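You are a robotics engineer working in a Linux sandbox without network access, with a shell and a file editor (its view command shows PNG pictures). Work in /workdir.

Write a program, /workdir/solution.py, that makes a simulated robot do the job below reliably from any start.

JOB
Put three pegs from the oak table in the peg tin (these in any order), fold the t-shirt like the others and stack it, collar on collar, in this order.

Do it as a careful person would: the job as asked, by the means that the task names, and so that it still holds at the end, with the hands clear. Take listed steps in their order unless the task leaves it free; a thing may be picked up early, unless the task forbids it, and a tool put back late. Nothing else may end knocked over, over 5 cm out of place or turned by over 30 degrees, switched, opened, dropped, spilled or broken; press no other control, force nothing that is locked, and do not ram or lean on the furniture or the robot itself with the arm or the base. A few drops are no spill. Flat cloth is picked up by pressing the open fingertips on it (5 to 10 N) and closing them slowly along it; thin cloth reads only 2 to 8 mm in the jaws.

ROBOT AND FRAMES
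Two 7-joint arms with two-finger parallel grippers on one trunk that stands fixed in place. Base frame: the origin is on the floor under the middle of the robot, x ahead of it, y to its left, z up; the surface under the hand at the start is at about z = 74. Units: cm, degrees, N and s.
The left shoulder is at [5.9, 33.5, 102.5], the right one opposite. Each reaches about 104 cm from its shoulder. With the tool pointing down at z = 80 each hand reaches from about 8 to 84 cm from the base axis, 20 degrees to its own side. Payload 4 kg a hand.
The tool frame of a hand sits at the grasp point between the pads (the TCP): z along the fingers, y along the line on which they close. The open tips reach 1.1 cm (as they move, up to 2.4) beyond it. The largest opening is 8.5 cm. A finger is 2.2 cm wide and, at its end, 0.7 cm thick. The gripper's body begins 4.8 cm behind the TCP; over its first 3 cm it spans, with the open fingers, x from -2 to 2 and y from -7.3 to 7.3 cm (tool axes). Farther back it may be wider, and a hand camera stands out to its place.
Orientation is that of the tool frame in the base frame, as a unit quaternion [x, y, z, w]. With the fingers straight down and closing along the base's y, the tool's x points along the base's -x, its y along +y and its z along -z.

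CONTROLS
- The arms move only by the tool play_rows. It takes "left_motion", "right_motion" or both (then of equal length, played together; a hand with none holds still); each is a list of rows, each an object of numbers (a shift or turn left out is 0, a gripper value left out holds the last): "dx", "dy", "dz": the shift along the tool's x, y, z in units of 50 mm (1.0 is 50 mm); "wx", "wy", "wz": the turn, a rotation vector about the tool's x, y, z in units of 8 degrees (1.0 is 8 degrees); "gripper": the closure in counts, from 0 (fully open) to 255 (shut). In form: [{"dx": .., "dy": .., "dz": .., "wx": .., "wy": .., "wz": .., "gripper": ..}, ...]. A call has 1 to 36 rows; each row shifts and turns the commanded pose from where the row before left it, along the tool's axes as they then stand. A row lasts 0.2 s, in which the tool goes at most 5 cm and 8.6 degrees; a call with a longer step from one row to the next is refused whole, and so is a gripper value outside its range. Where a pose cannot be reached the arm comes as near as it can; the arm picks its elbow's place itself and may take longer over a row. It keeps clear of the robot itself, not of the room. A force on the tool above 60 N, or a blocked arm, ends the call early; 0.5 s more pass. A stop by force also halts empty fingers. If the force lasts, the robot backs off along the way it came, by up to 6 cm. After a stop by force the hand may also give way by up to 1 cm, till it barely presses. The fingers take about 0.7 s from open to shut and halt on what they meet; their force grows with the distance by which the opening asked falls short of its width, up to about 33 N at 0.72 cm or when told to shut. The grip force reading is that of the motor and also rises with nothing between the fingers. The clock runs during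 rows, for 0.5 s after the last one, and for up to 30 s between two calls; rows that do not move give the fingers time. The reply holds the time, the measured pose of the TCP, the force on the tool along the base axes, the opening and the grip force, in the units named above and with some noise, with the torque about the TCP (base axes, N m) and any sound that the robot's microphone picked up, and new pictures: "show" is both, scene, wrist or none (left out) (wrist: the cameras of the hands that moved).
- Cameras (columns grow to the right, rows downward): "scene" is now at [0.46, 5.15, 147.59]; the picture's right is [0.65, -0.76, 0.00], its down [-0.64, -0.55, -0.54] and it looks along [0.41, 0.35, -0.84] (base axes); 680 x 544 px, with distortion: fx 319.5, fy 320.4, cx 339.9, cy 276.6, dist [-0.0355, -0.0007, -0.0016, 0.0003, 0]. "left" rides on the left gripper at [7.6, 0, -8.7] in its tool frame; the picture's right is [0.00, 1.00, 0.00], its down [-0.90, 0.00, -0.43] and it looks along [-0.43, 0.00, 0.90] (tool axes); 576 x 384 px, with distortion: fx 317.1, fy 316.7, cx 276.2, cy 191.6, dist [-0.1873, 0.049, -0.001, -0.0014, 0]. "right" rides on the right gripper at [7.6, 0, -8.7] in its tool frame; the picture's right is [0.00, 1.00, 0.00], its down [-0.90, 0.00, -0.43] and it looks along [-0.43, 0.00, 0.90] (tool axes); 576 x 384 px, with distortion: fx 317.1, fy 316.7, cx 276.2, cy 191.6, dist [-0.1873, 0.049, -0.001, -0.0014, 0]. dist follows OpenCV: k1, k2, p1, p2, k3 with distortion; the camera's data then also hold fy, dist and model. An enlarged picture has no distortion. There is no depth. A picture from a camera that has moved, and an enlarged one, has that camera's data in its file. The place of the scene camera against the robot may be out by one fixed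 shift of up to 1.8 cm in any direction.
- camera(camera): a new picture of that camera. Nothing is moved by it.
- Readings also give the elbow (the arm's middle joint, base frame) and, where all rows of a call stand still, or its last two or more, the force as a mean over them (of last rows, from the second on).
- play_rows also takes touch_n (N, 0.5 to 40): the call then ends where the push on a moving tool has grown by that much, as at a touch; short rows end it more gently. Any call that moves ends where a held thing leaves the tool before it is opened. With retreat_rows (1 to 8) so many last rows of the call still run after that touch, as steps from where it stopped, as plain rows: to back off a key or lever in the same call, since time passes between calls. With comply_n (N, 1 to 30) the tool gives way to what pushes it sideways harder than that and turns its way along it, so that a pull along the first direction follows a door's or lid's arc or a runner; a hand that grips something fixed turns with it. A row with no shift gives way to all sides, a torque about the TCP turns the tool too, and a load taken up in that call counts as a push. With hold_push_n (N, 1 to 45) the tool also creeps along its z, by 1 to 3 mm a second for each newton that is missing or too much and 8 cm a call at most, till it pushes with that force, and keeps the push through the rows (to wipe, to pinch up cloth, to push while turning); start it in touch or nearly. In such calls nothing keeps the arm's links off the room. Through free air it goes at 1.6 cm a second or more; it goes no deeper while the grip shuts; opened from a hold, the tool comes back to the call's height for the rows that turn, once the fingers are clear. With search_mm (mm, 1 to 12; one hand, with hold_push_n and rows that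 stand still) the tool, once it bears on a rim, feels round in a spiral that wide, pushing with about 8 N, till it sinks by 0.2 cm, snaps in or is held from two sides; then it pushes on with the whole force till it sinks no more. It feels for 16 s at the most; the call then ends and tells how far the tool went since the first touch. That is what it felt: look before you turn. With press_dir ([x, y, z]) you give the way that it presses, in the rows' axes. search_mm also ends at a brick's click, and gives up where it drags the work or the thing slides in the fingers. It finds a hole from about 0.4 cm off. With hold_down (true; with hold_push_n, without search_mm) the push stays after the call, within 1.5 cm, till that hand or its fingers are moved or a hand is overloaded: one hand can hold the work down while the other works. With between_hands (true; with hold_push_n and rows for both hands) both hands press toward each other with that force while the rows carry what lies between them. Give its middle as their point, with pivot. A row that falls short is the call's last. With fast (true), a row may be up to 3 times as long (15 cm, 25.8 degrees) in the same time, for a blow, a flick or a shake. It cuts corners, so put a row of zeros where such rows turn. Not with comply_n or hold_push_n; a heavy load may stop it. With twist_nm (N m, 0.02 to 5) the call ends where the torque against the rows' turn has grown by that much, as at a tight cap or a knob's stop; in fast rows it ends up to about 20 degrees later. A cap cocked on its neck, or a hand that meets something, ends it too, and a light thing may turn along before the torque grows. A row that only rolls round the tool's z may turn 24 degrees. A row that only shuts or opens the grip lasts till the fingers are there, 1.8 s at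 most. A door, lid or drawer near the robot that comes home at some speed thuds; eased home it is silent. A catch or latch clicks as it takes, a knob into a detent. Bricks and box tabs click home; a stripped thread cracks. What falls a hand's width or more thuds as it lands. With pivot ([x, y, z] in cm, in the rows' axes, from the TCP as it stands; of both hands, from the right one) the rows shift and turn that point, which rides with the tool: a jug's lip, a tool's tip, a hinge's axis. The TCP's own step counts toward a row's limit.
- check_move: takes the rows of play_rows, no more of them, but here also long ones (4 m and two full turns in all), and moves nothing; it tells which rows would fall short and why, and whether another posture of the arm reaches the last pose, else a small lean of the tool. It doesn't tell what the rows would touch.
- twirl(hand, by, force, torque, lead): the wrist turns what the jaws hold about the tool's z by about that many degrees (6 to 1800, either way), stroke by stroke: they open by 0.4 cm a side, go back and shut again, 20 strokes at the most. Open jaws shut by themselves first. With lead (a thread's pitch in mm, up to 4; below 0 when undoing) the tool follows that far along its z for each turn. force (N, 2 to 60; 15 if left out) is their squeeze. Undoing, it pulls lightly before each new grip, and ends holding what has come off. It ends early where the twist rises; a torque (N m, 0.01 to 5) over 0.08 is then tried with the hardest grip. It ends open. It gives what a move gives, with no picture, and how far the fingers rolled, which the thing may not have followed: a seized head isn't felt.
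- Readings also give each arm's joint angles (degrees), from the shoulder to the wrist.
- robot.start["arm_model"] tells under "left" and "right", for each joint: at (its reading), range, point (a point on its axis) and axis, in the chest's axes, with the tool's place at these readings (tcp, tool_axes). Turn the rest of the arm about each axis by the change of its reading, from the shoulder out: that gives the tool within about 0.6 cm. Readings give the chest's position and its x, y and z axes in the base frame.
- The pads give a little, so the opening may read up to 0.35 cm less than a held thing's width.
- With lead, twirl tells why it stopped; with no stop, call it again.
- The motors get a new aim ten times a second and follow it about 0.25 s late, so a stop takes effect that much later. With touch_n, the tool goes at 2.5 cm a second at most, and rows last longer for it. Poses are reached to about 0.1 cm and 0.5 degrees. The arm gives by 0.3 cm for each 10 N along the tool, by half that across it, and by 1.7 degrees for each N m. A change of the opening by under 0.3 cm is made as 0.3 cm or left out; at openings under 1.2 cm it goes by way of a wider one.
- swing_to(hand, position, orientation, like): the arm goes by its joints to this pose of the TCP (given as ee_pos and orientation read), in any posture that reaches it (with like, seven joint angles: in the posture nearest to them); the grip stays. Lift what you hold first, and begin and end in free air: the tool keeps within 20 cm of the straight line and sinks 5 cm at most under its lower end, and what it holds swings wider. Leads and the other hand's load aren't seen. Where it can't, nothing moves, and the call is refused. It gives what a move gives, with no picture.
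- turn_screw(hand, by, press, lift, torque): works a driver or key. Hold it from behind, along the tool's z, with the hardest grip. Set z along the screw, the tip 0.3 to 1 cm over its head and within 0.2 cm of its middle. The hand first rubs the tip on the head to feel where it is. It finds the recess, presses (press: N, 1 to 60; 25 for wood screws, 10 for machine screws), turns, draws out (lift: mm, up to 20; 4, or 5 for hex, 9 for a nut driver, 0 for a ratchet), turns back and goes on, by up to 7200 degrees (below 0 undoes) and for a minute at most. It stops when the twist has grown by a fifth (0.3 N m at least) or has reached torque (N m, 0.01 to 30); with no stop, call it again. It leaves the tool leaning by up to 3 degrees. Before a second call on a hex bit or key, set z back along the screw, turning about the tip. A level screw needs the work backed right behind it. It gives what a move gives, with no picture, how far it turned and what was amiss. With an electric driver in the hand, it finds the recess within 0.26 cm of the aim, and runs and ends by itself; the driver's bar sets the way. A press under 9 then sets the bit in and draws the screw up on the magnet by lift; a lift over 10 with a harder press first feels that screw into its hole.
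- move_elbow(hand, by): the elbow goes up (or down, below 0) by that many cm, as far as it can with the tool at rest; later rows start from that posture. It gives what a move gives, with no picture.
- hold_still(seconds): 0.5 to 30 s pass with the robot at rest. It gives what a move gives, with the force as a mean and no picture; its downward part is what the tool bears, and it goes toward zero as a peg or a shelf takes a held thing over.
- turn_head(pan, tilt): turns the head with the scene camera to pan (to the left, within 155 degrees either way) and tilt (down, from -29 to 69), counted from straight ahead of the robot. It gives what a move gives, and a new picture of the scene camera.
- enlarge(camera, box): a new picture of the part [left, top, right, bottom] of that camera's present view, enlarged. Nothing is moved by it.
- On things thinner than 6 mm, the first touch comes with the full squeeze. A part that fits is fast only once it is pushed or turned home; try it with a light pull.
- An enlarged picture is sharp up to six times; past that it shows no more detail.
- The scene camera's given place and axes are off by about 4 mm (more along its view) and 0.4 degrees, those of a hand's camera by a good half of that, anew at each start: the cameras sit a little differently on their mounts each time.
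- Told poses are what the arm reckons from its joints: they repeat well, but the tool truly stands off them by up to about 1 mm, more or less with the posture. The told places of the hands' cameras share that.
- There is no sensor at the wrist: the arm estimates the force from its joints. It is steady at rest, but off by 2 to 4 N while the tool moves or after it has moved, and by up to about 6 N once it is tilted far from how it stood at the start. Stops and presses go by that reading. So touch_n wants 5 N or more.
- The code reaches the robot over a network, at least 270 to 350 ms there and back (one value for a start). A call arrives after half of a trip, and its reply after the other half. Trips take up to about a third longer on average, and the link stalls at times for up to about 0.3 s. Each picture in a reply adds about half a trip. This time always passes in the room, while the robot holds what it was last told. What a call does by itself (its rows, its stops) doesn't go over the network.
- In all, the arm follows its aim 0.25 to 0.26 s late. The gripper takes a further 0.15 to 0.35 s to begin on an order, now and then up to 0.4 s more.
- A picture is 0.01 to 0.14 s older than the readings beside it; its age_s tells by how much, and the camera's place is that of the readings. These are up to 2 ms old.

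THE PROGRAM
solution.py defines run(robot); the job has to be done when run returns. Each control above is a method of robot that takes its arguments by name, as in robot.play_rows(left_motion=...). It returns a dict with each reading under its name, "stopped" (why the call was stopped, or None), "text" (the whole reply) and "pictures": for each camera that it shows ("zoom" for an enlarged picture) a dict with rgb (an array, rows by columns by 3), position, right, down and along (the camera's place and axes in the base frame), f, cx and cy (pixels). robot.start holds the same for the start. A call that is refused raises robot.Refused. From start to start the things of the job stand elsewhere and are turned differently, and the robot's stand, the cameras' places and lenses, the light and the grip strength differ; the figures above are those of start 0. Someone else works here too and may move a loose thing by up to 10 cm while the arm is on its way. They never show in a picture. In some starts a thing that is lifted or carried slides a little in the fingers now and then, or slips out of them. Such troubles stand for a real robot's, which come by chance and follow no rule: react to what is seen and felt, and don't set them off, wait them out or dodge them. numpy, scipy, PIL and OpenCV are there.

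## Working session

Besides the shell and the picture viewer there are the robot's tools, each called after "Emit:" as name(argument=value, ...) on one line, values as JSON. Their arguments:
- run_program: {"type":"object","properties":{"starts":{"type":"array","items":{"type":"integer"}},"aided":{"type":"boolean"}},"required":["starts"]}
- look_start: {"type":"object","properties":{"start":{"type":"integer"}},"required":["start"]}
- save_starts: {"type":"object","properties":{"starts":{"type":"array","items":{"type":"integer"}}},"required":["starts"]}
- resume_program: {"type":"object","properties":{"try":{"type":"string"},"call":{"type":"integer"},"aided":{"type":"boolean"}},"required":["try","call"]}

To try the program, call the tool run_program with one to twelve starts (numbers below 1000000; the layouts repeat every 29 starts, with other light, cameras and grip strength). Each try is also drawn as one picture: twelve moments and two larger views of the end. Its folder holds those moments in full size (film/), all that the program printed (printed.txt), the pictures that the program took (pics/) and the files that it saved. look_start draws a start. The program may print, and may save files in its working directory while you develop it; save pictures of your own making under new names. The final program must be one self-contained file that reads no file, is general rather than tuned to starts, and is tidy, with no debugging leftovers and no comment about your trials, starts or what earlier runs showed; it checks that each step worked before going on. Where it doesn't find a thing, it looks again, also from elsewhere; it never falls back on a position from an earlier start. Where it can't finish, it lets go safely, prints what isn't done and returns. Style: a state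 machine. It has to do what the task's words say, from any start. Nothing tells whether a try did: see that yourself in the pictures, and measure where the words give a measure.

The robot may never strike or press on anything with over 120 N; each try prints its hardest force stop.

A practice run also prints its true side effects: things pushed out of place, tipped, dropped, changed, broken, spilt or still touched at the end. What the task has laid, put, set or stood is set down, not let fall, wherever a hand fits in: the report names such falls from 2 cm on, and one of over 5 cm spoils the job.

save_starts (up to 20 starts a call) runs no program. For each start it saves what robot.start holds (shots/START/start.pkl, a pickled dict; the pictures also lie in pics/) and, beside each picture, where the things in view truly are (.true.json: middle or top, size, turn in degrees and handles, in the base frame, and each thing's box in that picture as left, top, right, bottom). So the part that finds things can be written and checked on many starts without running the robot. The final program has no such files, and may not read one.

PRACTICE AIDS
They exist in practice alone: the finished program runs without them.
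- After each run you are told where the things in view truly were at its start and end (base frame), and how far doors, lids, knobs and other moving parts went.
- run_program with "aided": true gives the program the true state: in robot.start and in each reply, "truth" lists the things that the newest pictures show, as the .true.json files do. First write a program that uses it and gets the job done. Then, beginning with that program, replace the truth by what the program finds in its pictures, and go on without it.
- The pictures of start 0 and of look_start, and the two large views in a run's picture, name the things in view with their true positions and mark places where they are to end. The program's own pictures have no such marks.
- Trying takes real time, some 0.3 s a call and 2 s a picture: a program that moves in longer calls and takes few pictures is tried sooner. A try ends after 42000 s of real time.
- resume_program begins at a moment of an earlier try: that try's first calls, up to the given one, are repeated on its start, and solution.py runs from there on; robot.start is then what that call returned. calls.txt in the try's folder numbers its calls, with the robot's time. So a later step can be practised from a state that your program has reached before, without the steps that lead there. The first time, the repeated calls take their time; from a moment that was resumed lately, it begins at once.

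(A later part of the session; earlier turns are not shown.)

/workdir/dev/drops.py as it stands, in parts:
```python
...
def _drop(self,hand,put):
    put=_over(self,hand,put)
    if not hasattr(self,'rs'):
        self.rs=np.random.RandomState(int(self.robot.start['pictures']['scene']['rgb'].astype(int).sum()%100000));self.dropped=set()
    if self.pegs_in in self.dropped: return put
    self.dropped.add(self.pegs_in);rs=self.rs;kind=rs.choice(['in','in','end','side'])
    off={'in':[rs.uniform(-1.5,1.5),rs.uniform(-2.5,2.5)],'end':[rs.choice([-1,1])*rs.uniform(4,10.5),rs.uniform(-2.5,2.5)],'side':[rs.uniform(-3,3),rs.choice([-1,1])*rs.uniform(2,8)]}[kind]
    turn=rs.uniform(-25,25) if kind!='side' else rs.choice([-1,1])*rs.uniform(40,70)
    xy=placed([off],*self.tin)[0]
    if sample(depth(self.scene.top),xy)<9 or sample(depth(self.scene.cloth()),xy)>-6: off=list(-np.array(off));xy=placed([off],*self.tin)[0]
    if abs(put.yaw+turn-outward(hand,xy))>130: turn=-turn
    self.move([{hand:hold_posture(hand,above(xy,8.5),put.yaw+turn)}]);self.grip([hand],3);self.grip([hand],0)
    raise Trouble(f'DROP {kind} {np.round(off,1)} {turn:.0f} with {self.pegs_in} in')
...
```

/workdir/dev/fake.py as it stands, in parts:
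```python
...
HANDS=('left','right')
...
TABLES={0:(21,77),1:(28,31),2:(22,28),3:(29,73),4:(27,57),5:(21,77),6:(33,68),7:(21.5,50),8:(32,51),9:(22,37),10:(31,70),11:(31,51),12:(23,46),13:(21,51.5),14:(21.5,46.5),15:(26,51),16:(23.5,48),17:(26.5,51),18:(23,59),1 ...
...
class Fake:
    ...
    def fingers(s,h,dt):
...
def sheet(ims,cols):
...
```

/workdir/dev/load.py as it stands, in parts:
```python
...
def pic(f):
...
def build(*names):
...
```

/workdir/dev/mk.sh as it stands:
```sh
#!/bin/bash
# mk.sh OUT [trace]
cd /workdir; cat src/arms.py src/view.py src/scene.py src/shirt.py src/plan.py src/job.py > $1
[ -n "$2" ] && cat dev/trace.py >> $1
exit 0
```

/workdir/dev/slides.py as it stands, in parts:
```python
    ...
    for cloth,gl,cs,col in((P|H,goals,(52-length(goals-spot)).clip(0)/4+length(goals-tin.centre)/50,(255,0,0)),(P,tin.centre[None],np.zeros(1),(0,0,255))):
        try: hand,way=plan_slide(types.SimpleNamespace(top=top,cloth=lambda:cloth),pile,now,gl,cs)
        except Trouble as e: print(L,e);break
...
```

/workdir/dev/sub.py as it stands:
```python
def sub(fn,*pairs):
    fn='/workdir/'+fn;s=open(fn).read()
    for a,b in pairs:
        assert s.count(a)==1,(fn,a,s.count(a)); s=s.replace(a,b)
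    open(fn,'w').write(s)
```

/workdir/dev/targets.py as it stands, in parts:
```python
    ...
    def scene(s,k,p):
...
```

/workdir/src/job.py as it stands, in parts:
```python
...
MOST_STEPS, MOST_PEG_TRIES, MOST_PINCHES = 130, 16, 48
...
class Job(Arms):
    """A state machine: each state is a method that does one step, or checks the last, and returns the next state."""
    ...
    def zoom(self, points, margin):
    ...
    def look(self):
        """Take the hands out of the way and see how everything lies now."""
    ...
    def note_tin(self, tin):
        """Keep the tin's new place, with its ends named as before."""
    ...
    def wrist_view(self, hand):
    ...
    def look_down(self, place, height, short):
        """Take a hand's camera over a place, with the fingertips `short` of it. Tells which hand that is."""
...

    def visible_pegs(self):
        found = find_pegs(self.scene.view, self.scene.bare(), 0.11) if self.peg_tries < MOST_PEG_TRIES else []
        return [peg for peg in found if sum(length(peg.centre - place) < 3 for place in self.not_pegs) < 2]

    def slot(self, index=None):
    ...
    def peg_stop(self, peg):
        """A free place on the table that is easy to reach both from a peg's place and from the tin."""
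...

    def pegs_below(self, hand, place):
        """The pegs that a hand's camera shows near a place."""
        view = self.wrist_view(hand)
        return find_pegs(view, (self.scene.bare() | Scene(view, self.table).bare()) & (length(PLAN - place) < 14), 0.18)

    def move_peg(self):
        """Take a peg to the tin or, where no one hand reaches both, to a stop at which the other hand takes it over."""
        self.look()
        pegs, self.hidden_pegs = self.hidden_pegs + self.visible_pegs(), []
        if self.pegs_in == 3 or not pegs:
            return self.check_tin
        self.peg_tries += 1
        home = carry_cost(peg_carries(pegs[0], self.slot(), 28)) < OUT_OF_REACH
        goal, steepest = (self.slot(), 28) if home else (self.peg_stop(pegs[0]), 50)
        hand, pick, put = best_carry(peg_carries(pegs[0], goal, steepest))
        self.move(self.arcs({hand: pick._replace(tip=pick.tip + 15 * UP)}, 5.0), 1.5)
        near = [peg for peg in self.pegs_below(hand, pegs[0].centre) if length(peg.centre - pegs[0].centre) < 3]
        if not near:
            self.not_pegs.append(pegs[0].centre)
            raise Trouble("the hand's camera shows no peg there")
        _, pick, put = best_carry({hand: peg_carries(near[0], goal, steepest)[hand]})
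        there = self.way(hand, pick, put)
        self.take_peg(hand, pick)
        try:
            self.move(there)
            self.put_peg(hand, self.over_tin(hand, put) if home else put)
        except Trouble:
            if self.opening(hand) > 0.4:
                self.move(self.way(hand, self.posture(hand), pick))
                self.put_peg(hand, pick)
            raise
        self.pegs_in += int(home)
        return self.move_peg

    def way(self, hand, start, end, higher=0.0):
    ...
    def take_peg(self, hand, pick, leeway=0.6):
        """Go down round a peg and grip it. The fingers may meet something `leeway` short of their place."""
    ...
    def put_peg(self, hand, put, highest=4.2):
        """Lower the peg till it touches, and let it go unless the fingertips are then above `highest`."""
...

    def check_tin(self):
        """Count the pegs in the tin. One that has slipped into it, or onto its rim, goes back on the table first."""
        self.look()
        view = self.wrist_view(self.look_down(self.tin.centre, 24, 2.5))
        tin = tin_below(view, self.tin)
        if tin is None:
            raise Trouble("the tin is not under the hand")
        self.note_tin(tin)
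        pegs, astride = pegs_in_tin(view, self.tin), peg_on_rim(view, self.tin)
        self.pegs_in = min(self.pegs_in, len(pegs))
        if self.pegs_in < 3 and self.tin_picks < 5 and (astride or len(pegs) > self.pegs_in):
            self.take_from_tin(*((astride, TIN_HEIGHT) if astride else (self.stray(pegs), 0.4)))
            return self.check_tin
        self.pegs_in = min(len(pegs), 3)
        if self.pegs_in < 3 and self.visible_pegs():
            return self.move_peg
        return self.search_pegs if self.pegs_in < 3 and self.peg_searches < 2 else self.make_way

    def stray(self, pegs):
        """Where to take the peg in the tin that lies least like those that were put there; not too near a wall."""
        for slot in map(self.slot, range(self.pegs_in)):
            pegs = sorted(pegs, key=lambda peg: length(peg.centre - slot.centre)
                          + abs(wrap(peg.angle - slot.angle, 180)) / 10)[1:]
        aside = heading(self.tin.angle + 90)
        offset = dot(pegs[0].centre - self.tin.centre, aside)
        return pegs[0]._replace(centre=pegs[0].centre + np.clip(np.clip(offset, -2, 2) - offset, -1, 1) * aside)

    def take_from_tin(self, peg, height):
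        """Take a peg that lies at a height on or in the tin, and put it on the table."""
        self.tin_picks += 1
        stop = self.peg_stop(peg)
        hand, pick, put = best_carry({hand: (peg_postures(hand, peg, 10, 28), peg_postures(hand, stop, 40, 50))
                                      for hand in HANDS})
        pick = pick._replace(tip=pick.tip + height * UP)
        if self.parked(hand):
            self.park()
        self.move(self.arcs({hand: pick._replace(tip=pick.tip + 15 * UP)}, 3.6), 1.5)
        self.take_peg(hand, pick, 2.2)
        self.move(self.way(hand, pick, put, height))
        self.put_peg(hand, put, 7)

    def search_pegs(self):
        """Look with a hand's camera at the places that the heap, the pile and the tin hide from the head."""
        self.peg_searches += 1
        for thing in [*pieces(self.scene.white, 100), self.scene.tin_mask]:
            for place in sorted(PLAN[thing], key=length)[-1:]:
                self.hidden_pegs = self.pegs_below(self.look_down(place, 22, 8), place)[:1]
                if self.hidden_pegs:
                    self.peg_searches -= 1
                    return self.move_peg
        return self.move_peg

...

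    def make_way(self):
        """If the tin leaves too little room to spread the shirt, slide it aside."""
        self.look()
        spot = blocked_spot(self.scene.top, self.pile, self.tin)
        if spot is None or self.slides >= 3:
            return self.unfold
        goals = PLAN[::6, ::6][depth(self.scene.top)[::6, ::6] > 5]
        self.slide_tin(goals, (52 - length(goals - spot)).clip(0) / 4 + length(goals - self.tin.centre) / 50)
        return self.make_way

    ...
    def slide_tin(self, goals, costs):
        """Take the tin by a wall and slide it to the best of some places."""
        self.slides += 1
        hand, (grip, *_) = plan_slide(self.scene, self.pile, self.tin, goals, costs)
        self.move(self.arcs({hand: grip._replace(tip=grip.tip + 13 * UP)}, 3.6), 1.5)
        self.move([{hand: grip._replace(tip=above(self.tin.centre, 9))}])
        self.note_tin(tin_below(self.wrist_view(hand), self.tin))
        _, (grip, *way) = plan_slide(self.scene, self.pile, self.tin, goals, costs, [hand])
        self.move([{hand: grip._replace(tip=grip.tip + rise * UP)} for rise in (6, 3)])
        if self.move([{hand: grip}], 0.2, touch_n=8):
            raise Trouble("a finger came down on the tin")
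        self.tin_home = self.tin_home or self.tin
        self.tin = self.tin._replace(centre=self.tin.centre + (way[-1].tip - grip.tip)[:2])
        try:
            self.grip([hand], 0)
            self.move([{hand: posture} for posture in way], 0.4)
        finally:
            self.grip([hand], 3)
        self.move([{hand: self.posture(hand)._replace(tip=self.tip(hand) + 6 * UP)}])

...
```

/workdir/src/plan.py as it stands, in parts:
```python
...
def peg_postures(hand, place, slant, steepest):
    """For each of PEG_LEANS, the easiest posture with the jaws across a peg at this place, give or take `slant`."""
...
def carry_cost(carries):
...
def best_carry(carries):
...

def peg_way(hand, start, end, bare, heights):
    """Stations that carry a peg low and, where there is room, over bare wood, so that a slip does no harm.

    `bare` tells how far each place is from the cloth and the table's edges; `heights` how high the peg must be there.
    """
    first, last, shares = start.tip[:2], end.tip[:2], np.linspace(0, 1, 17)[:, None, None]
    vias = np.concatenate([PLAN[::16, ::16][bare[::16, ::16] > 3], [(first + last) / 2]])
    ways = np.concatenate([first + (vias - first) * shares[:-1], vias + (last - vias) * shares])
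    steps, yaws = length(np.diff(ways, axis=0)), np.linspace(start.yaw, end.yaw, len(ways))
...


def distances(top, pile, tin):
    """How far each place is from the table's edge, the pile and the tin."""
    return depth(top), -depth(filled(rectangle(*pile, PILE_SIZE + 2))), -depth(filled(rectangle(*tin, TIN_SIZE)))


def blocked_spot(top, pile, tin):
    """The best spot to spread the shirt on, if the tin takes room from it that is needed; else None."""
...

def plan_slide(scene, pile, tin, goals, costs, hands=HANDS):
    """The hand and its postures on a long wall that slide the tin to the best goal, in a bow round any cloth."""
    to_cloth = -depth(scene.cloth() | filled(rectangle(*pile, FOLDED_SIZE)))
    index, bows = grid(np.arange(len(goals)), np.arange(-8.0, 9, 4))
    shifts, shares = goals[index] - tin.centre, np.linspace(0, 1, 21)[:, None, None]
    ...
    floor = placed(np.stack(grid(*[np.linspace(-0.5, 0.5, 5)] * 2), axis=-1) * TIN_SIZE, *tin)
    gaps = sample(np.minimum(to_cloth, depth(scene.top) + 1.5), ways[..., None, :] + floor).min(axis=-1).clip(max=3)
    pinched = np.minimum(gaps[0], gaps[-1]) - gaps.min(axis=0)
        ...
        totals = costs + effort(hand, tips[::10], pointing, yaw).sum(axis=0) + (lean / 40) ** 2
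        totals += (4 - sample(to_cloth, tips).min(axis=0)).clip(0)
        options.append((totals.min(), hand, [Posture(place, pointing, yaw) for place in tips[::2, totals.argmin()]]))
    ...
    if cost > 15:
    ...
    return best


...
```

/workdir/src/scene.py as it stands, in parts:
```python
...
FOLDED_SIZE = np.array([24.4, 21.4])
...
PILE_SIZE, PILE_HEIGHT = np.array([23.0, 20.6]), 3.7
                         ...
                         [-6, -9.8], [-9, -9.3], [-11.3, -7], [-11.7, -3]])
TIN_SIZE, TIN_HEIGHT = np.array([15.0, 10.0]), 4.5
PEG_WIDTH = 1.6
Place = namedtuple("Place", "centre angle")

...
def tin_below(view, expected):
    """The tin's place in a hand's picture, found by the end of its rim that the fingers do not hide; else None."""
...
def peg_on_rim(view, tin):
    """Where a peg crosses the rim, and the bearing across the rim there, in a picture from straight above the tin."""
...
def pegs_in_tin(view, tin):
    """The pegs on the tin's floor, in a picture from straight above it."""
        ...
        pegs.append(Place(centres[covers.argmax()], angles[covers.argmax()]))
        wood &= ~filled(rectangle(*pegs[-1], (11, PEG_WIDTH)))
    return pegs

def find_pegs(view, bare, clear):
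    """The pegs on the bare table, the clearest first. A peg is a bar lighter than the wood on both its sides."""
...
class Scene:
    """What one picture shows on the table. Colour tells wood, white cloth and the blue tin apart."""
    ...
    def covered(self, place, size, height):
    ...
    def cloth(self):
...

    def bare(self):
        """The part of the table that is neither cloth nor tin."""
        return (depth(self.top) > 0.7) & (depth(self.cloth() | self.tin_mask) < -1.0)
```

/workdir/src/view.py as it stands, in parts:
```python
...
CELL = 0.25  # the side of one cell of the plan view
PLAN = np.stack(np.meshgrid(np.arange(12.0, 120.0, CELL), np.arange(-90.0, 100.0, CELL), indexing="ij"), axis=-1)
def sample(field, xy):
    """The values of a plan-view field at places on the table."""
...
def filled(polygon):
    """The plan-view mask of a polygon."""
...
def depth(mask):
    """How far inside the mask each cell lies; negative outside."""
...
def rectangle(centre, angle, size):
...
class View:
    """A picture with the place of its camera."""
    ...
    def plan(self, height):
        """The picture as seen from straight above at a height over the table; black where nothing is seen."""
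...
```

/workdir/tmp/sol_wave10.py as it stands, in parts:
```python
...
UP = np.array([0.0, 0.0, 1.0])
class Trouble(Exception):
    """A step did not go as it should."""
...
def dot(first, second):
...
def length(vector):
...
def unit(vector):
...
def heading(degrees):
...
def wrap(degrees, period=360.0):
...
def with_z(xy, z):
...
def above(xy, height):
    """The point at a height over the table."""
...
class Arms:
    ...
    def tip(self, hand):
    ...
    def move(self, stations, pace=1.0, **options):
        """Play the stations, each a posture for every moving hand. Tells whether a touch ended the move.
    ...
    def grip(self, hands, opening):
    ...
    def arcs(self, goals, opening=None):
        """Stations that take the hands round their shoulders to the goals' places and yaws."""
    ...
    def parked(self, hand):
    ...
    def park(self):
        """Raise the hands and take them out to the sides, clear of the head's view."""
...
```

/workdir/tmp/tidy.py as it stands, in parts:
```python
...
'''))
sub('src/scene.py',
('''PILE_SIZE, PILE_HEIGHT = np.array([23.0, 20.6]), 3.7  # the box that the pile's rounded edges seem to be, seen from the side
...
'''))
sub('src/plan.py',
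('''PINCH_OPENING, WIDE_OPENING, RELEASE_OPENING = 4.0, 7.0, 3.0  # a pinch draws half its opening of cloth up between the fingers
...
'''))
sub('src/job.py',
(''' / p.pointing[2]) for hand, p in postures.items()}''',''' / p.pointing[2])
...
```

View /workdir/tmp/a.png

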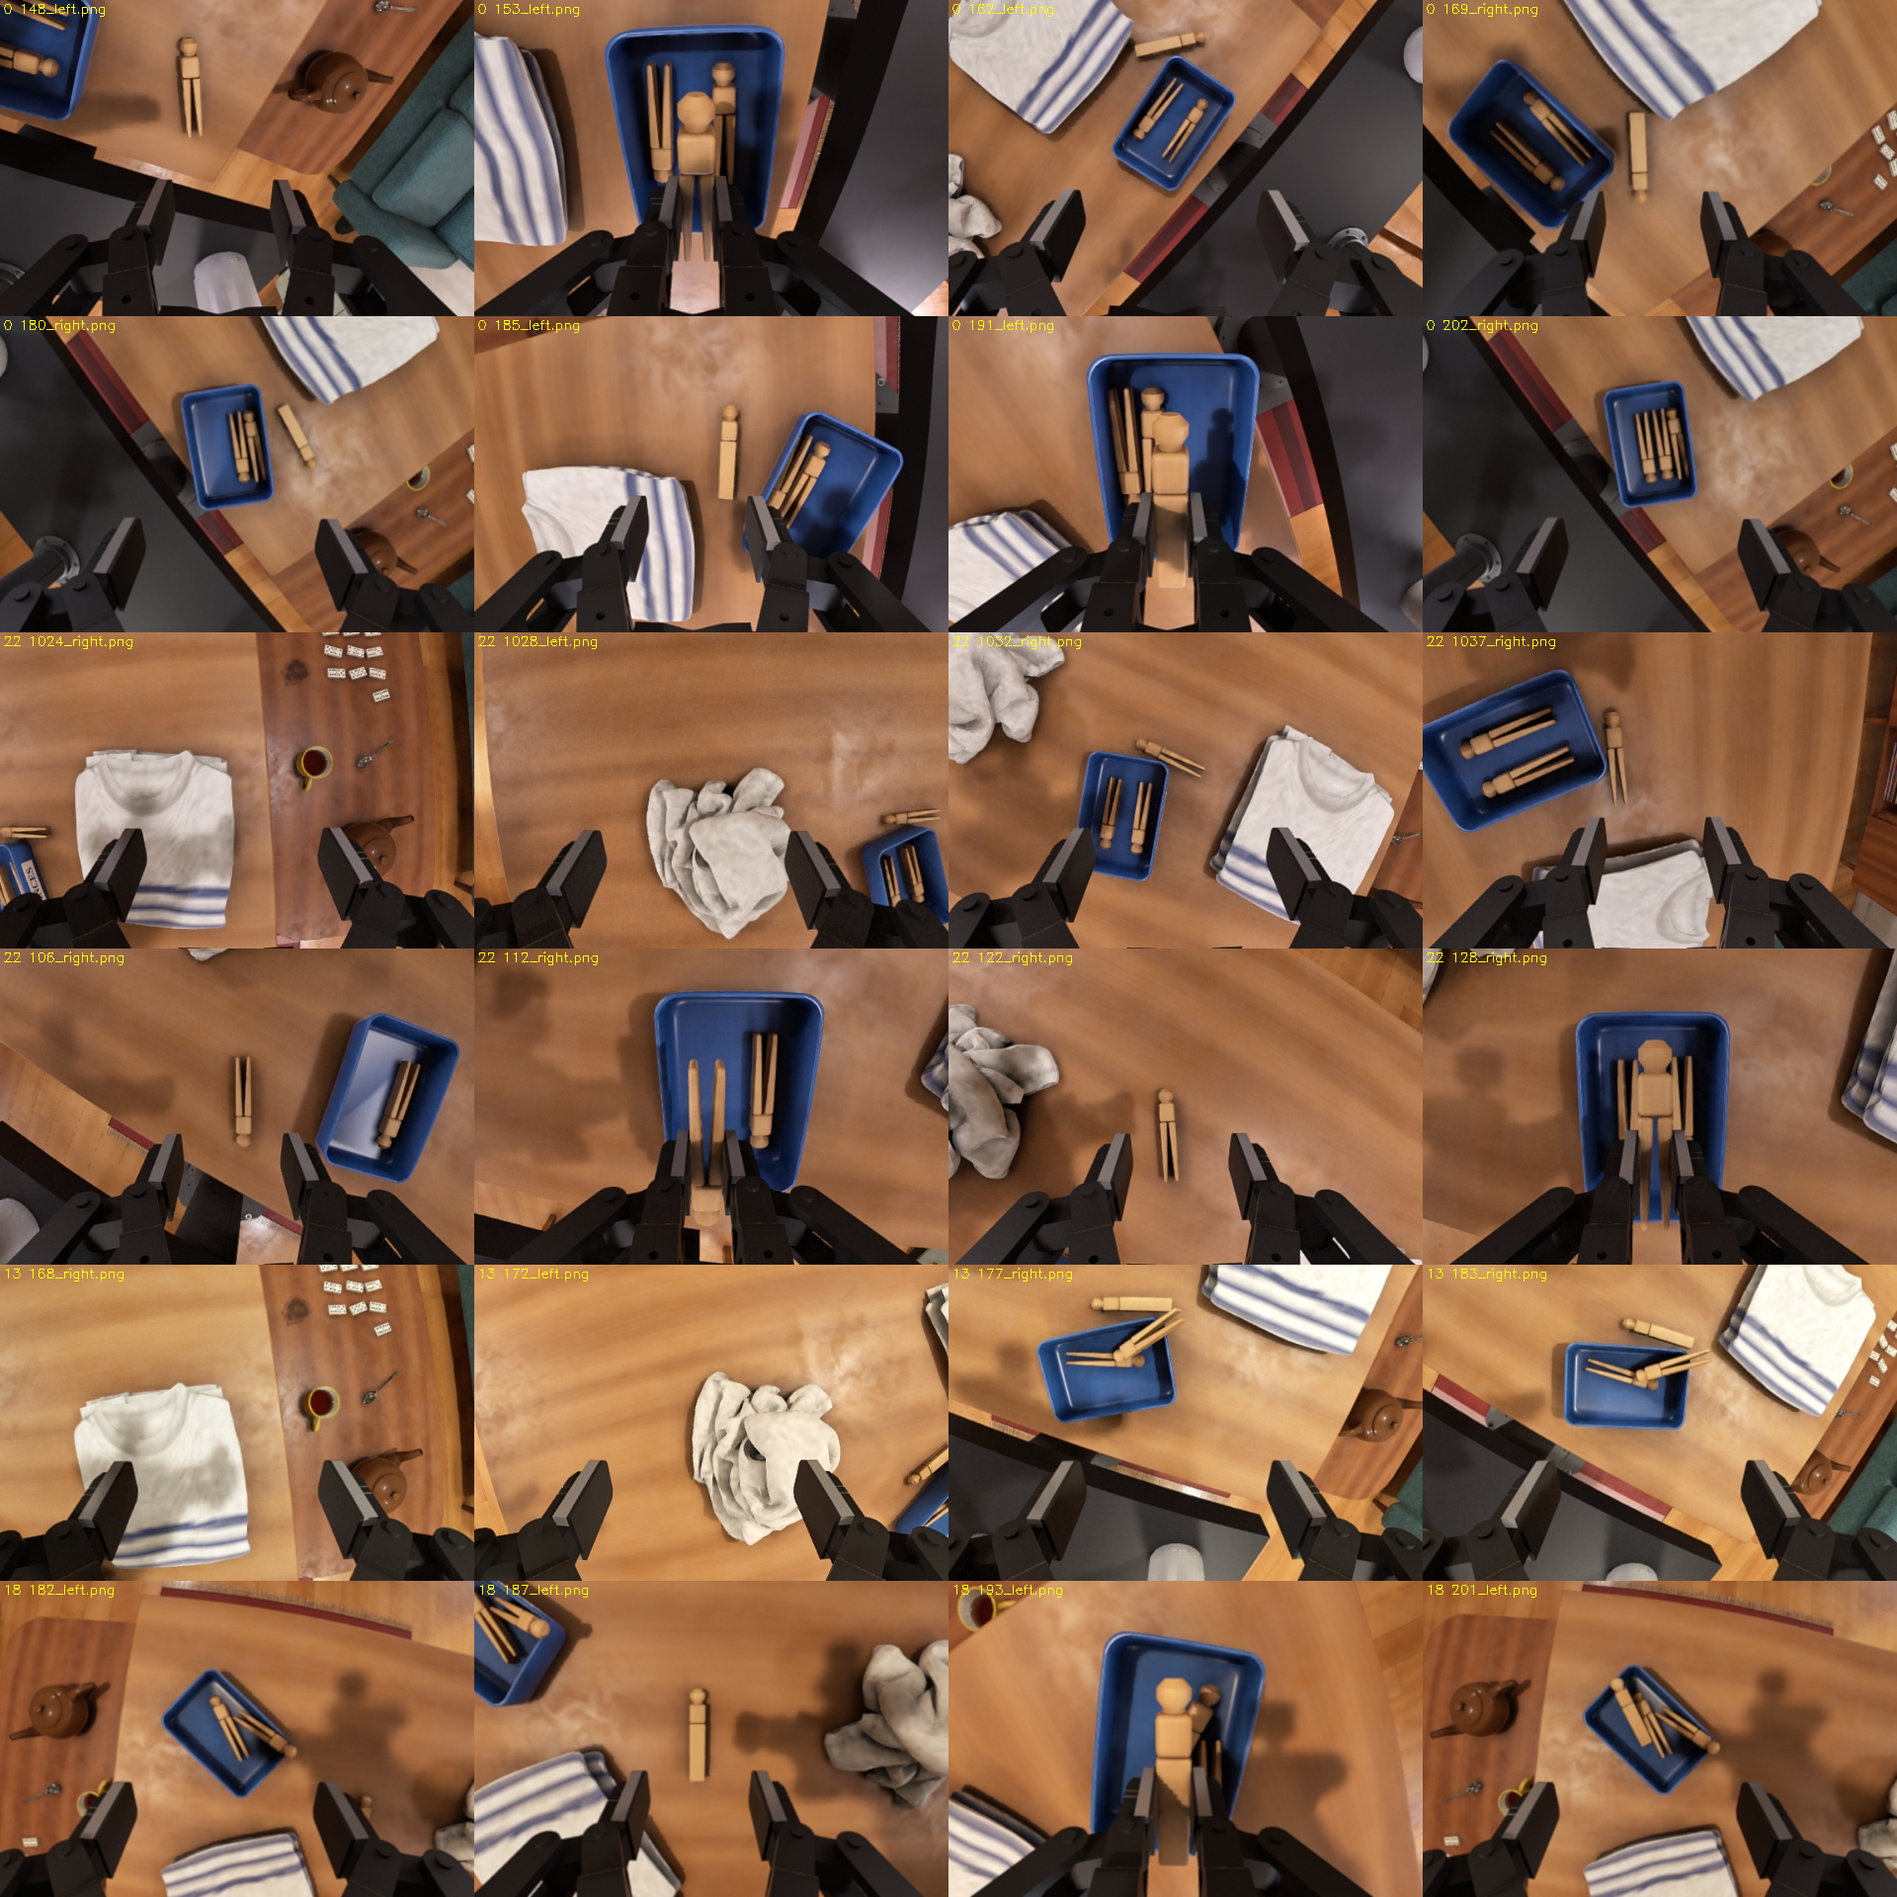

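```bash
cd /workdir && export OMP_NUM_THREADS=1 OPENBLAS_NUM_THREADS=1 && python3 - <<'EOF'
import sys; sys.path.insert(0,'dev')
from sub import sub
sub('src/scene.py',
('''    def bare(self):
        """The part of the table that is neither cloth nor tin."""
        return (depth(self.top) > 0.7) & (depth(self.cloth() | self.tin_mask) < -1.0)
''','''    def bare(self, from_tin=1.0):
        """The part of the table that is neither cloth nor tin."""
        return (depth(self.top) > 0.7) & (depth(self.cloth()) < -1.0) & (depth(self.tin_mask) < -from_tin)
'''))
sub('src/plan.py',
('''def plan_slide(scene, pile, tin, goals, costs, hands=HANDS):
    """The hand and its postures on a long wall that slide the tin to the best goal, in a bow round any cloth."""
    to_cloth = -depth(scene.cloth() | filled(rectangle(*pile, FOLDED_SIZE)))
    index, bows''','''def plan_slide(top, things, tin, goals, costs, hands=HANDS):
    """The hand and its postures on a long wall that slide the tin to the best goal, in a bow round other things."""
    to_things = -depth(things)
    index, bows'''),
("np.minimum(to_cloth, depth(scene.top) + 1.5)","np.minimum(to_things, depth(top) + 1.5)"),
("totals += (4 - sample(to_cloth, tips)","totals += (4 - sample(to_things, tips)"),
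('''def peg_way(hand''','''def leant_from_wall(pick, tin):
    """A posture in the tin, with the hand leant away from the nearer long wall."""
    aside = heading(tin.angle + 90)
    offset = np.clip(dot(pick.tip[:2] - tin.centre, aside), -3, 3)
    return pick._replace(pointing=unit(pick.pointing + with_z(0.11 * offset * aside, 0.0)))


def peg_way(hand'''),
('''def distances(top, pile, tin):''','''def from_tin(tin):
    """How far each place is from the tin."""
    return -depth(filled(rectangle(*tin, TIN_SIZE)))


def distances(top, pile, tin):'''),
("-depth(filled(rectangle(*pile, PILE_SIZE + 2))), -depth(filled(rectangle(*tin, TIN_SIZE)))","-depth(filled(rectangle(*pile, PILE_SIZE + 2))), from_tin(tin)"))
sub('src/scene.py',("PEG_WIDTH = 1.6\n","PEG_LENGTH, PEG_WIDTH = 9.7, 1.6\n"),
("(11, PEG_WIDTH)","(PEG_LENGTH + 1, PEG_WIDTH)"),
("def bare(self, from_tin=1.0):","def bare(self, tin_margin=1.0):"),("< -from_tin)","< -tin_margin)"))
s=open('src/job.py').read()
a=s.index('    def check_tin(self):');b=s.index('    def search_pegs(self):')
new='''    def check_tin(self):
        """Count the pegs in the tin. One that has slipped into it, or onto its rim, goes back on the table first."""
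        self.look()
        view = self.wrist_view(self.look_down(self.tin.centre, 24, 2.5))
        tin = tin_below(view, self.tin)
        if tin is None:
            raise Trouble("the tin is not under the hand")
        self.note_tin(tin)
        pegs, astride = pegs_in_tin(view, self.tin), peg_on_rim(view, self.tin)
        self.pegs_in = min(self.pegs_in, len(pegs))
        if self.pegs_in < 3 and astride and self.tin_picks < 7:
            self.take_from_tin(astride, TIN_HEIGHT)
            return self.check_tin
        if self.pegs_in < min(len(pegs), 3) and self.tin_picks < 3:
            self.take_from_tin(self.stray(pegs), TIN_FLOOR)
            return self.check_tin
        self.pegs_in = min(len(pegs), 3)
        if self.pegs_in == 3:
            return self.make_way
        self.hidden_pegs = self.pegs_below(view, self.tin.centre, 18)[:1]
        if self.hidden_pegs or self.visible_pegs():
            return self.move_peg
        return self.search_pegs if self.peg_searches < 2 else self.make_way

    def stray(self, pegs):
        """Of the pegs in the tin, the one that lies least like those that were put there."""
        for centre, angle in map(self.slot, range(self.pegs_in)):
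            pegs = sorted(pegs, key=lambda peg: length(peg.centre - centre) + abs(wrap(peg.angle - angle, 180)) / 9)[1:]
        return pegs[0]

    def take_from_tin(self, peg, height):
        """Take a peg from the tin's rim or floor, and put it on the table."""
        self.tin_picks += 1
        stop, inside = self.peg_stop(peg), height < TIN_HEIGHT
        hand, pick, put = best_carry({hand: (peg_postures(hand, peg, 5, 28), peg_postures(hand, stop, 40, 50))
                                      for hand in HANDS})
        pick = (leant_from_wall(pick, self.tin) if inside else pick)._replace(tip=pick.tip + height * UP)
        if self.parked(hand):
            self.park()
        self.move(self.arcs({hand: pick._replace(tip=pick.tip + 15 * UP)}, 2.9 if inside else 4.5), 1.5)
        self.take_peg(hand, pick, 2.2)
        self.move(self.way(hand, pick, put, height))
        self.put_peg(hand, put, 7)

'''
s=s[:a]+new+s[b:]
open('src/job.py','w').write(s)
sub('src/scene.py',("TIN_SIZE, TIN_HEIGHT = np.array([15.0, 10.0]), 4.5","TIN_SIZE, TIN_HEIGHT, TIN_FLOOR = np.array([15.0, 10.0]), 4.5, 0.4"))
sub('src/job.py',
('''    def visible_pegs(self):
        found = find_pegs(self.scene.view, self.scene.bare(), 0.11) if self.peg_tries < MOST_PEG_TRIES else []
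        return [peg for peg in found if sum(length(peg.centre - place) < 3 for place in self.not_pegs) < 2]
''','''    def worth_trying(self, pegs):
        """The pegs, without those that a close look has twice shown to be something else."""
        pegs = [peg for peg in pegs if sum(length(peg.centre - place) < 3 for place in self.not_pegs) < 2]
        return pegs if self.peg_tries < MOST_PEG_TRIES else []

    def visible_pegs(self):
        return self.worth_trying(find_pegs(self.scene.view, self.scene.bare(), 0.11))
'''),
('''    def pegs_below(self, hand, place):
        """The pegs that a hand's camera shows near a place."""
        view = self.wrist_view(hand)
        return find_pegs(view, (self.scene.bare() | Scene(view, self.table).bare()) & (length(PLAN - place) < 14), 0.18)
''','''    def pegs_below(self, view, place, radius=14):
        """The pegs that a hand's picture shows on the table near a place."""
        bare = self.scene.bare() | Scene(view, self.table).bare(0.1)
        return self.worth_trying(find_pegs(view, bare & (length(PLAN - place) < radius), 0.18))
'''),
('''        self.peg_tries += 1
''','''        self.peg_tries += 1
        if sample(from_tin(self.tin), pegs[0].centre) < 5.5 and self.slides < 3:
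            self.slide_tin(lambda goals: 2 * (8 - sample(from_tin(self.tin), pegs[0].centre + self.tin.centre - goals))
                           .clip(0) + length(goals - self.tin.centre) / 10, pegs)
            return self.move_peg
'''),
('''        near = [peg for peg in self.pegs_below(hand, pegs[0].centre) if length(peg.centre - pegs[0].centre) < 3]
''','''        seen = self.pegs_below(self.wrist_view(hand), pegs[0].centre)
        near = [peg for peg in seen if length(peg.centre - pegs[0].centre) < 3]
'''),
("self.pegs_below(self.look_down(place, 22, 8), place)[:1]","self.pegs_below(self.wrist_view(self.look_down(place, 22, 8)), place)[:1]"),
)
s=open('src/job.py').read()
a=s.index('        if sample(from_tin(self.tin), pegs[0].centre) < 5.5');b=s.index('        home = carry_cost(')
s=s[:a]+'''        if sample(from_tin(self.tin), pegs[0].centre) < 5.5 and self.slides < 3:
            self.free_peg(*pegs)
            return self.move_peg
'''+s[b:]
a=s.index('    def make_way(self):');b=s.index('        self.move([{hand: grip._replace(tip=grip.tip + rise * UP)} for rise in (6, 3)])')
s=s[:a]+'''    def free_peg(self, peg, *others):
        """Slide the tin away from a peg that lies too near it for the fingers."""
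        goals = self.scene.tin_places()
        gaps = sample(from_tin(self.tin), peg.centre + self.tin.centre - goals)
        self.slide_tin(goals, (8 - gaps).clip(0) + length(goals - self.tin.centre) / 10, [peg, *others])

    def make_way(self):
        """If the tin leaves too little room to spread the shirt, slide it aside."""
        self.look()
        spot = blocked_spot(self.scene.top, self.pile, self.tin)
        if spot is None or self.slides >= 6:
            return self.unfold
        goals = self.scene.tin_places()
        self.slide_tin(goals, (52 - length(goals - spot)).clip(0) / 4 + length(goals - self.tin.centre) / 50)
        return self.make_way

    def return_tin(self):
        if self.tin_home is None:
            return None
        self.look()
        if length(self.tin.centre - self.tin_home.centre) < 2:
            self.tin_home = None
        elif self.slides < 11:
            self.slide_tin(self.tin_home.centre[None], np.zeros(1))
            return self.return_tin
        return None

    def slide_tin(self, goals, costs, pegs=()):
        """Take the tin by a wall and slide it to the best of some places."""
        self.slides += 1
        boxes = [rectangle(*self.pile, FOLDED_SIZE), *(rectangle(*peg, (PEG_LENGTH, PEG_WIDTH)) for peg in pegs)]
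        things = np.any([self.scene.cloth(), *map(filled, boxes)], axis=0)
        hand, (grip, *_) = plan_slide(self.scene.top, things, self.tin, goals, costs)
        self.move(self.arcs({hand: grip._replace(tip=grip.tip + 13 * UP)}, 3.6), 1.5)
        self.move([{hand: grip._replace(tip=above(self.tin.centre, 9))}])
        self.note_tin(tin_below(self.wrist_view(hand), self.tin))
        _, (grip, *way) = plan_slide(self.scene.top, things, self.tin, goals, costs, [hand])
'''+s[b:]
open('src/job.py','w').write(s)
sub('src/scene.py',('''    def bare(self, tin_margin''','''    def tin_places(self):
        return PLAN[::6, ::6][depth(self.top)[::6, ::6] > 5]

    def bare(self, tin_margin'''))
sub('dev/slides.py',("plan_slide(types.SimpleNamespace(top=top,cloth=lambda:cloth),pile,now,gl,cs)","plan_slide(top,cloth,now,gl,cs)"))
EOF
python3 dev/slides.py; awk 'length>120{print FILENAME": "FNR}' src/*.py
python3 - <<'EOF'
import sys,types; sys.path.insert(0,'dev')
from load import *
globals().update(build('arms','view','scene','shirt','plan','job'))
from fake import TABLES
for L,z,n,tin in ((13,'180_zoom','183_right',((34.3,-14.4),-61.)),(22,None,'1032_right',((56.5,-3.1),13.)),(0,None,'162_left',((30.6,2),-85.)),(0,None,'180_right',((28.7,-2),-117.)),(18,None,'201_left',((73.7,42.2),54.)),(18,None,'182_left',((73.7,42.2),54.))):
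    d=f'runs/025_start{L}/pics/';k=int(n.split('_')[0]);z=max((f for f in glob.glob(d+'*zoom.png') if int(os.path.basename(f).split('_')[0])<k),key=lambda f:int(os.path.basename(f).split('_')[0]))
    x,y=TABLES[L];j=Job(types.SimpleNamespace(start={}));j.table=np.array([x+36,y-50.]);j.scene=Scene(View(pic(z)),j.table);v=View(pic(d+n+'.png'))
    t=tin_below(v,Place(np.array(tin[0],float),tin[1]));f=lambda p:p and (p.centre.round(1).tolist(),round(float(p.angle)))
    print(L,n,f(t),'rim',f(peg_on_rim(v,t)),'in',[f(p) for p in pegs_in_tin(v,t)],'beside',[f(p) for p in j.pegs_below(v,t.centre,18)])
EOF
```

```text
6 left [40.5  1.5] gaps [14.1  3.1  3.1] still False 1.0
6 left [40.1 14. ] gaps [ 3.1  3.1 14.1] still True 1.1
22 left [46.5 48. ] gaps [11.1 11.1 59.1] still False 0.8
22 left [49.7  0.3] gaps [59.1 11.1 11.1] still True 0.9
23 left [ 45. -18.] gaps [11.6  4.9  8.6] still False 0.9
23 left [55.9 16.2] gaps [ 8.6  4.9 11.6] still True 0.9
13 183_right ([34.5, -13.9], 119) rim ([40.2, -17.5], 158) in [([35.8, -12.7], 110), ([38.8, -16.1], 140)] beside []
22 1032_right ([56.6, -3.4], 16) rim ([52.0, -1.3], -48) in [([57.3, -5.8], 15), ([55.6, -1.6], 15)] beside [([66.0, -6.2], 85)]
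0 162_left ([30.9, 2.0], -84) rim None in [([33.7, 1.8], 90), ([29.2, 1.8], 95)] beside [([38.2, -6.0], 55)]
0 180_right ([28.6, -2.4], 64) rim None in [([31.6, -4.4], 65), ([30.0, -3.6], 65)] beside [([37.5, -6.0], 85)]
18 201_left ([73.4, 42.3], 55) rim ([74.3, 37.7], 112) in [([74.6, 38.4], 60), ([73.9, 42.6], 45), ([75.2, 45.3], 35), ([76.1, 42.2], 35)] beside [([75.0, 40.0], 85)]
18 182_left ([73.3, 42.4], 52) rim ([74.1, 37.4], 109) in [([75.0, 38.5], 55), ([74.4, 42.1], 30)] beside []
```

```bash
cd /workdir && export OMP_NUM_THREADS=1 OPENBLAS_NUM_THREADS=1 && python3 - <<'EOF'
import sys; sys.path.insert(0,'dev')
from sub import sub
sub('src/scene.py',("(PEG_LENGTH + 1, PEG_WIDTH)","(PEG_LENGTH + 1, PEG_WIDTH + 0.4)"))
sub('src/job.py',('''        bare = self.scene.bare() | Scene(view, self.table).bare(0.1)
''','''        below = Scene(view, self.table)
        bare = (self.scene.bare() | below.bare(0.1)) & ~below.covered(self.tin, TIN_SIZE - 1, TIN_HEIGHT)
'''))
EOF
cat > tmp/t.py <<'EOF'
import sys,types; sys.path.insert(0,'dev')
from load import *
globals().update(build('arms','view','scene','shirt','plan','job'))
from fake import TABLES
ims=[]
for L,z,n,tin in ((13,'180_zoom','183_right',((34.3,-14.4),-61.)),(0,None,'162_left',((30.6,2),-85.)),(0,None,'180_right',((28.7,-2),-117.)),(18,None,'201_left',((73.7,42.2),54.))):
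    d=f'runs/025_start{L}/pics/';k=int(n.split('_')[0]);z=max((f for f in glob.glob(d+'*zoom.png') if int(os.path.basename(f).split('_')[0])<k),key=lambda f:int(os.path.basename(f).split('_')[0]))
    x,y=TABLES[L];j=Job(types.SimpleNamespace(start={}));j.table=np.array([x+36,y-50.]);j.scene=Scene(View(pic(z)),j.table);v=View(pic(d+n+'.png'))
    j.tin=t=tin_below(v,Place(np.array(tin[0],float),tin[1]));f=lambda p:p and (p.centre.round(1).tolist(),round(float(p.angle)))
    b=Scene(v,j.table);bare=(j.scene.bare()|b.bare(.1))&~b.covered(t,TIN_SIZE-1,TIN_HEIGHT)&(length(PLAN-t.centre)<18)
    print(L,n,f(t),'rim',f(peg_on_rim(v,t)),'in',len(pegs_in_tin(v,t)),'beside',[[f(p) for p in find_pegs(v,bare,c)] for c in (.18,.12,.07)])
    im=v.plan(.8)[...,::-1].copy();im[~bare]*=.5;i,k=np.rint((t.centre-PLAN[0,0])/CELL).astype(int);ims.append(cv2.resize(im[max(i-70,0):i+70,k-70:k+70].astype('u1'),None,fx=3,fy=3))
cv2.imwrite('tmp/a.png',sheet(ims,4))
EOF
python3 tmp/t.py
```

```text
13 183_right ([34.5, -13.9], 119) rim ([40.2, -17.5], 158) in 1 beside [[], [([43.0, -13.8], 110)], [([43.0, -13.8], 110), ([43.5, -18.2], 85), ([28.5, -1.5], 85)]]
0 162_left ([30.9, 2.0], -84) rim None in 2 beside [[([38.2, -6.0], 55)], [([38.2, -6.0], 55)], [([38.2, -6.0], 55)]]
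0 180_right ([28.6, -2.4], 64) rim None in 2 beside [[([37.5, -6.0], 85)], [([37.5, -6.0], 85)], [([37.5, -6.0], 85)]]
18 201_left ([73.4, 42.3], 55) rim ([74.3, 37.7], 112) in 3 beside [[], [], []]
```

View /workdir/tmp/a.png

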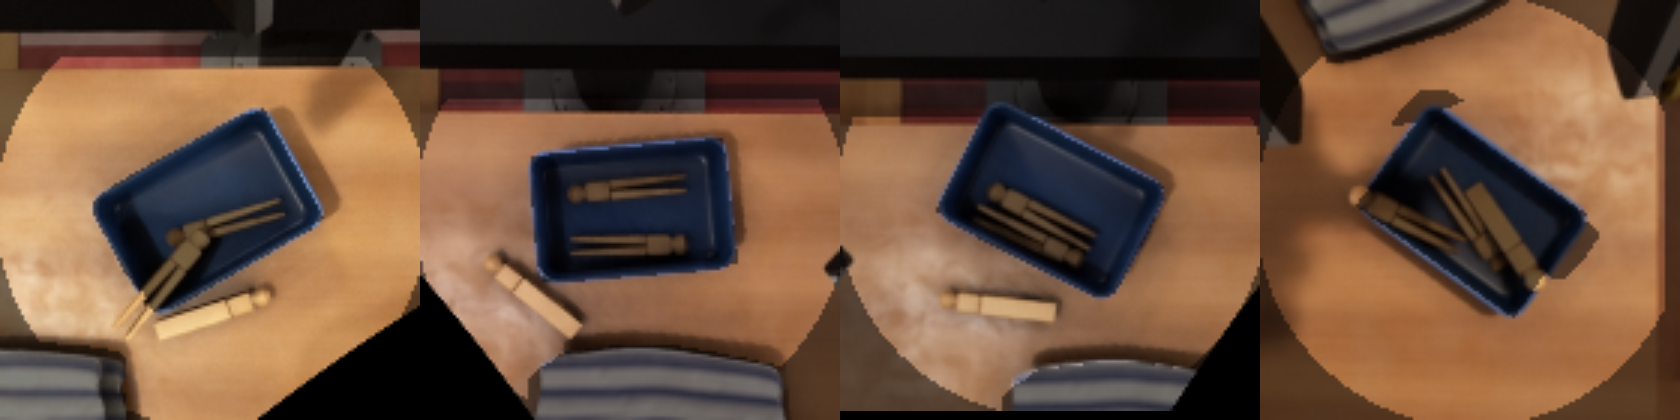

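```bash
cd /workdir && export OMP_NUM_THREADS=1 OPENBLAS_NUM_THREADS=1 && python3 - <<'EOF'
import sys; sys.path.insert(0,'dev')
from sub import sub
sub('src/job.py',("def pegs_below(self, view, place, radius=14):","def pegs_below(self, view, place, radius=14, clear=0.18):"),
("(length(PLAN - place) < radius), 0.18))","(length(PLAN - place) < radius), clear))"),
('''        self.hidden_pegs = self.pegs_below(view, self.tin.centre, 18)[:1]
        if self.hidden_pegs or self.visible_pegs():
            return self.move_peg
''','''        self.hidden_pegs = (self.visible_pegs() or self.pegs_below(view, self.tin.centre, 18, 0.13))[:1]
        if self.hidden_pegs:
            return self.move_peg
'''))
s=open('src/job.py').read().replace('hidden_pegs','found_pegs');open('src/job.py','w').write(s)
sub('dev/drops.py',("    self.dropped.add(self.pegs_in);","    self.tin_picks=self.slides=self.peg_searches=self.peg_tries=0\n    self.dropped.add(self.pegs_in);"),
("['in','in','end','side']","['in','end','end','side']"),
("def make_way","""_free=Job.free_peg
def free_peg(self,*p):
    a=self.tin.centre;print('  free',p[0].centre.round(1),'tin',a.round(1));_free(self,*p);print('  slid',(self.tin.centre-a).round(1))
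Job.free_peg=free_peg
def make_way"""))
EOF
dev/mk.sh solution.py 1 && cat dev/drops.py >> solution.py && python3 -c "import solution" && awk 'length>120{print FILENAME": "FNR}' src/*.py; rm -f log.txt
```

```text
(no output)
```

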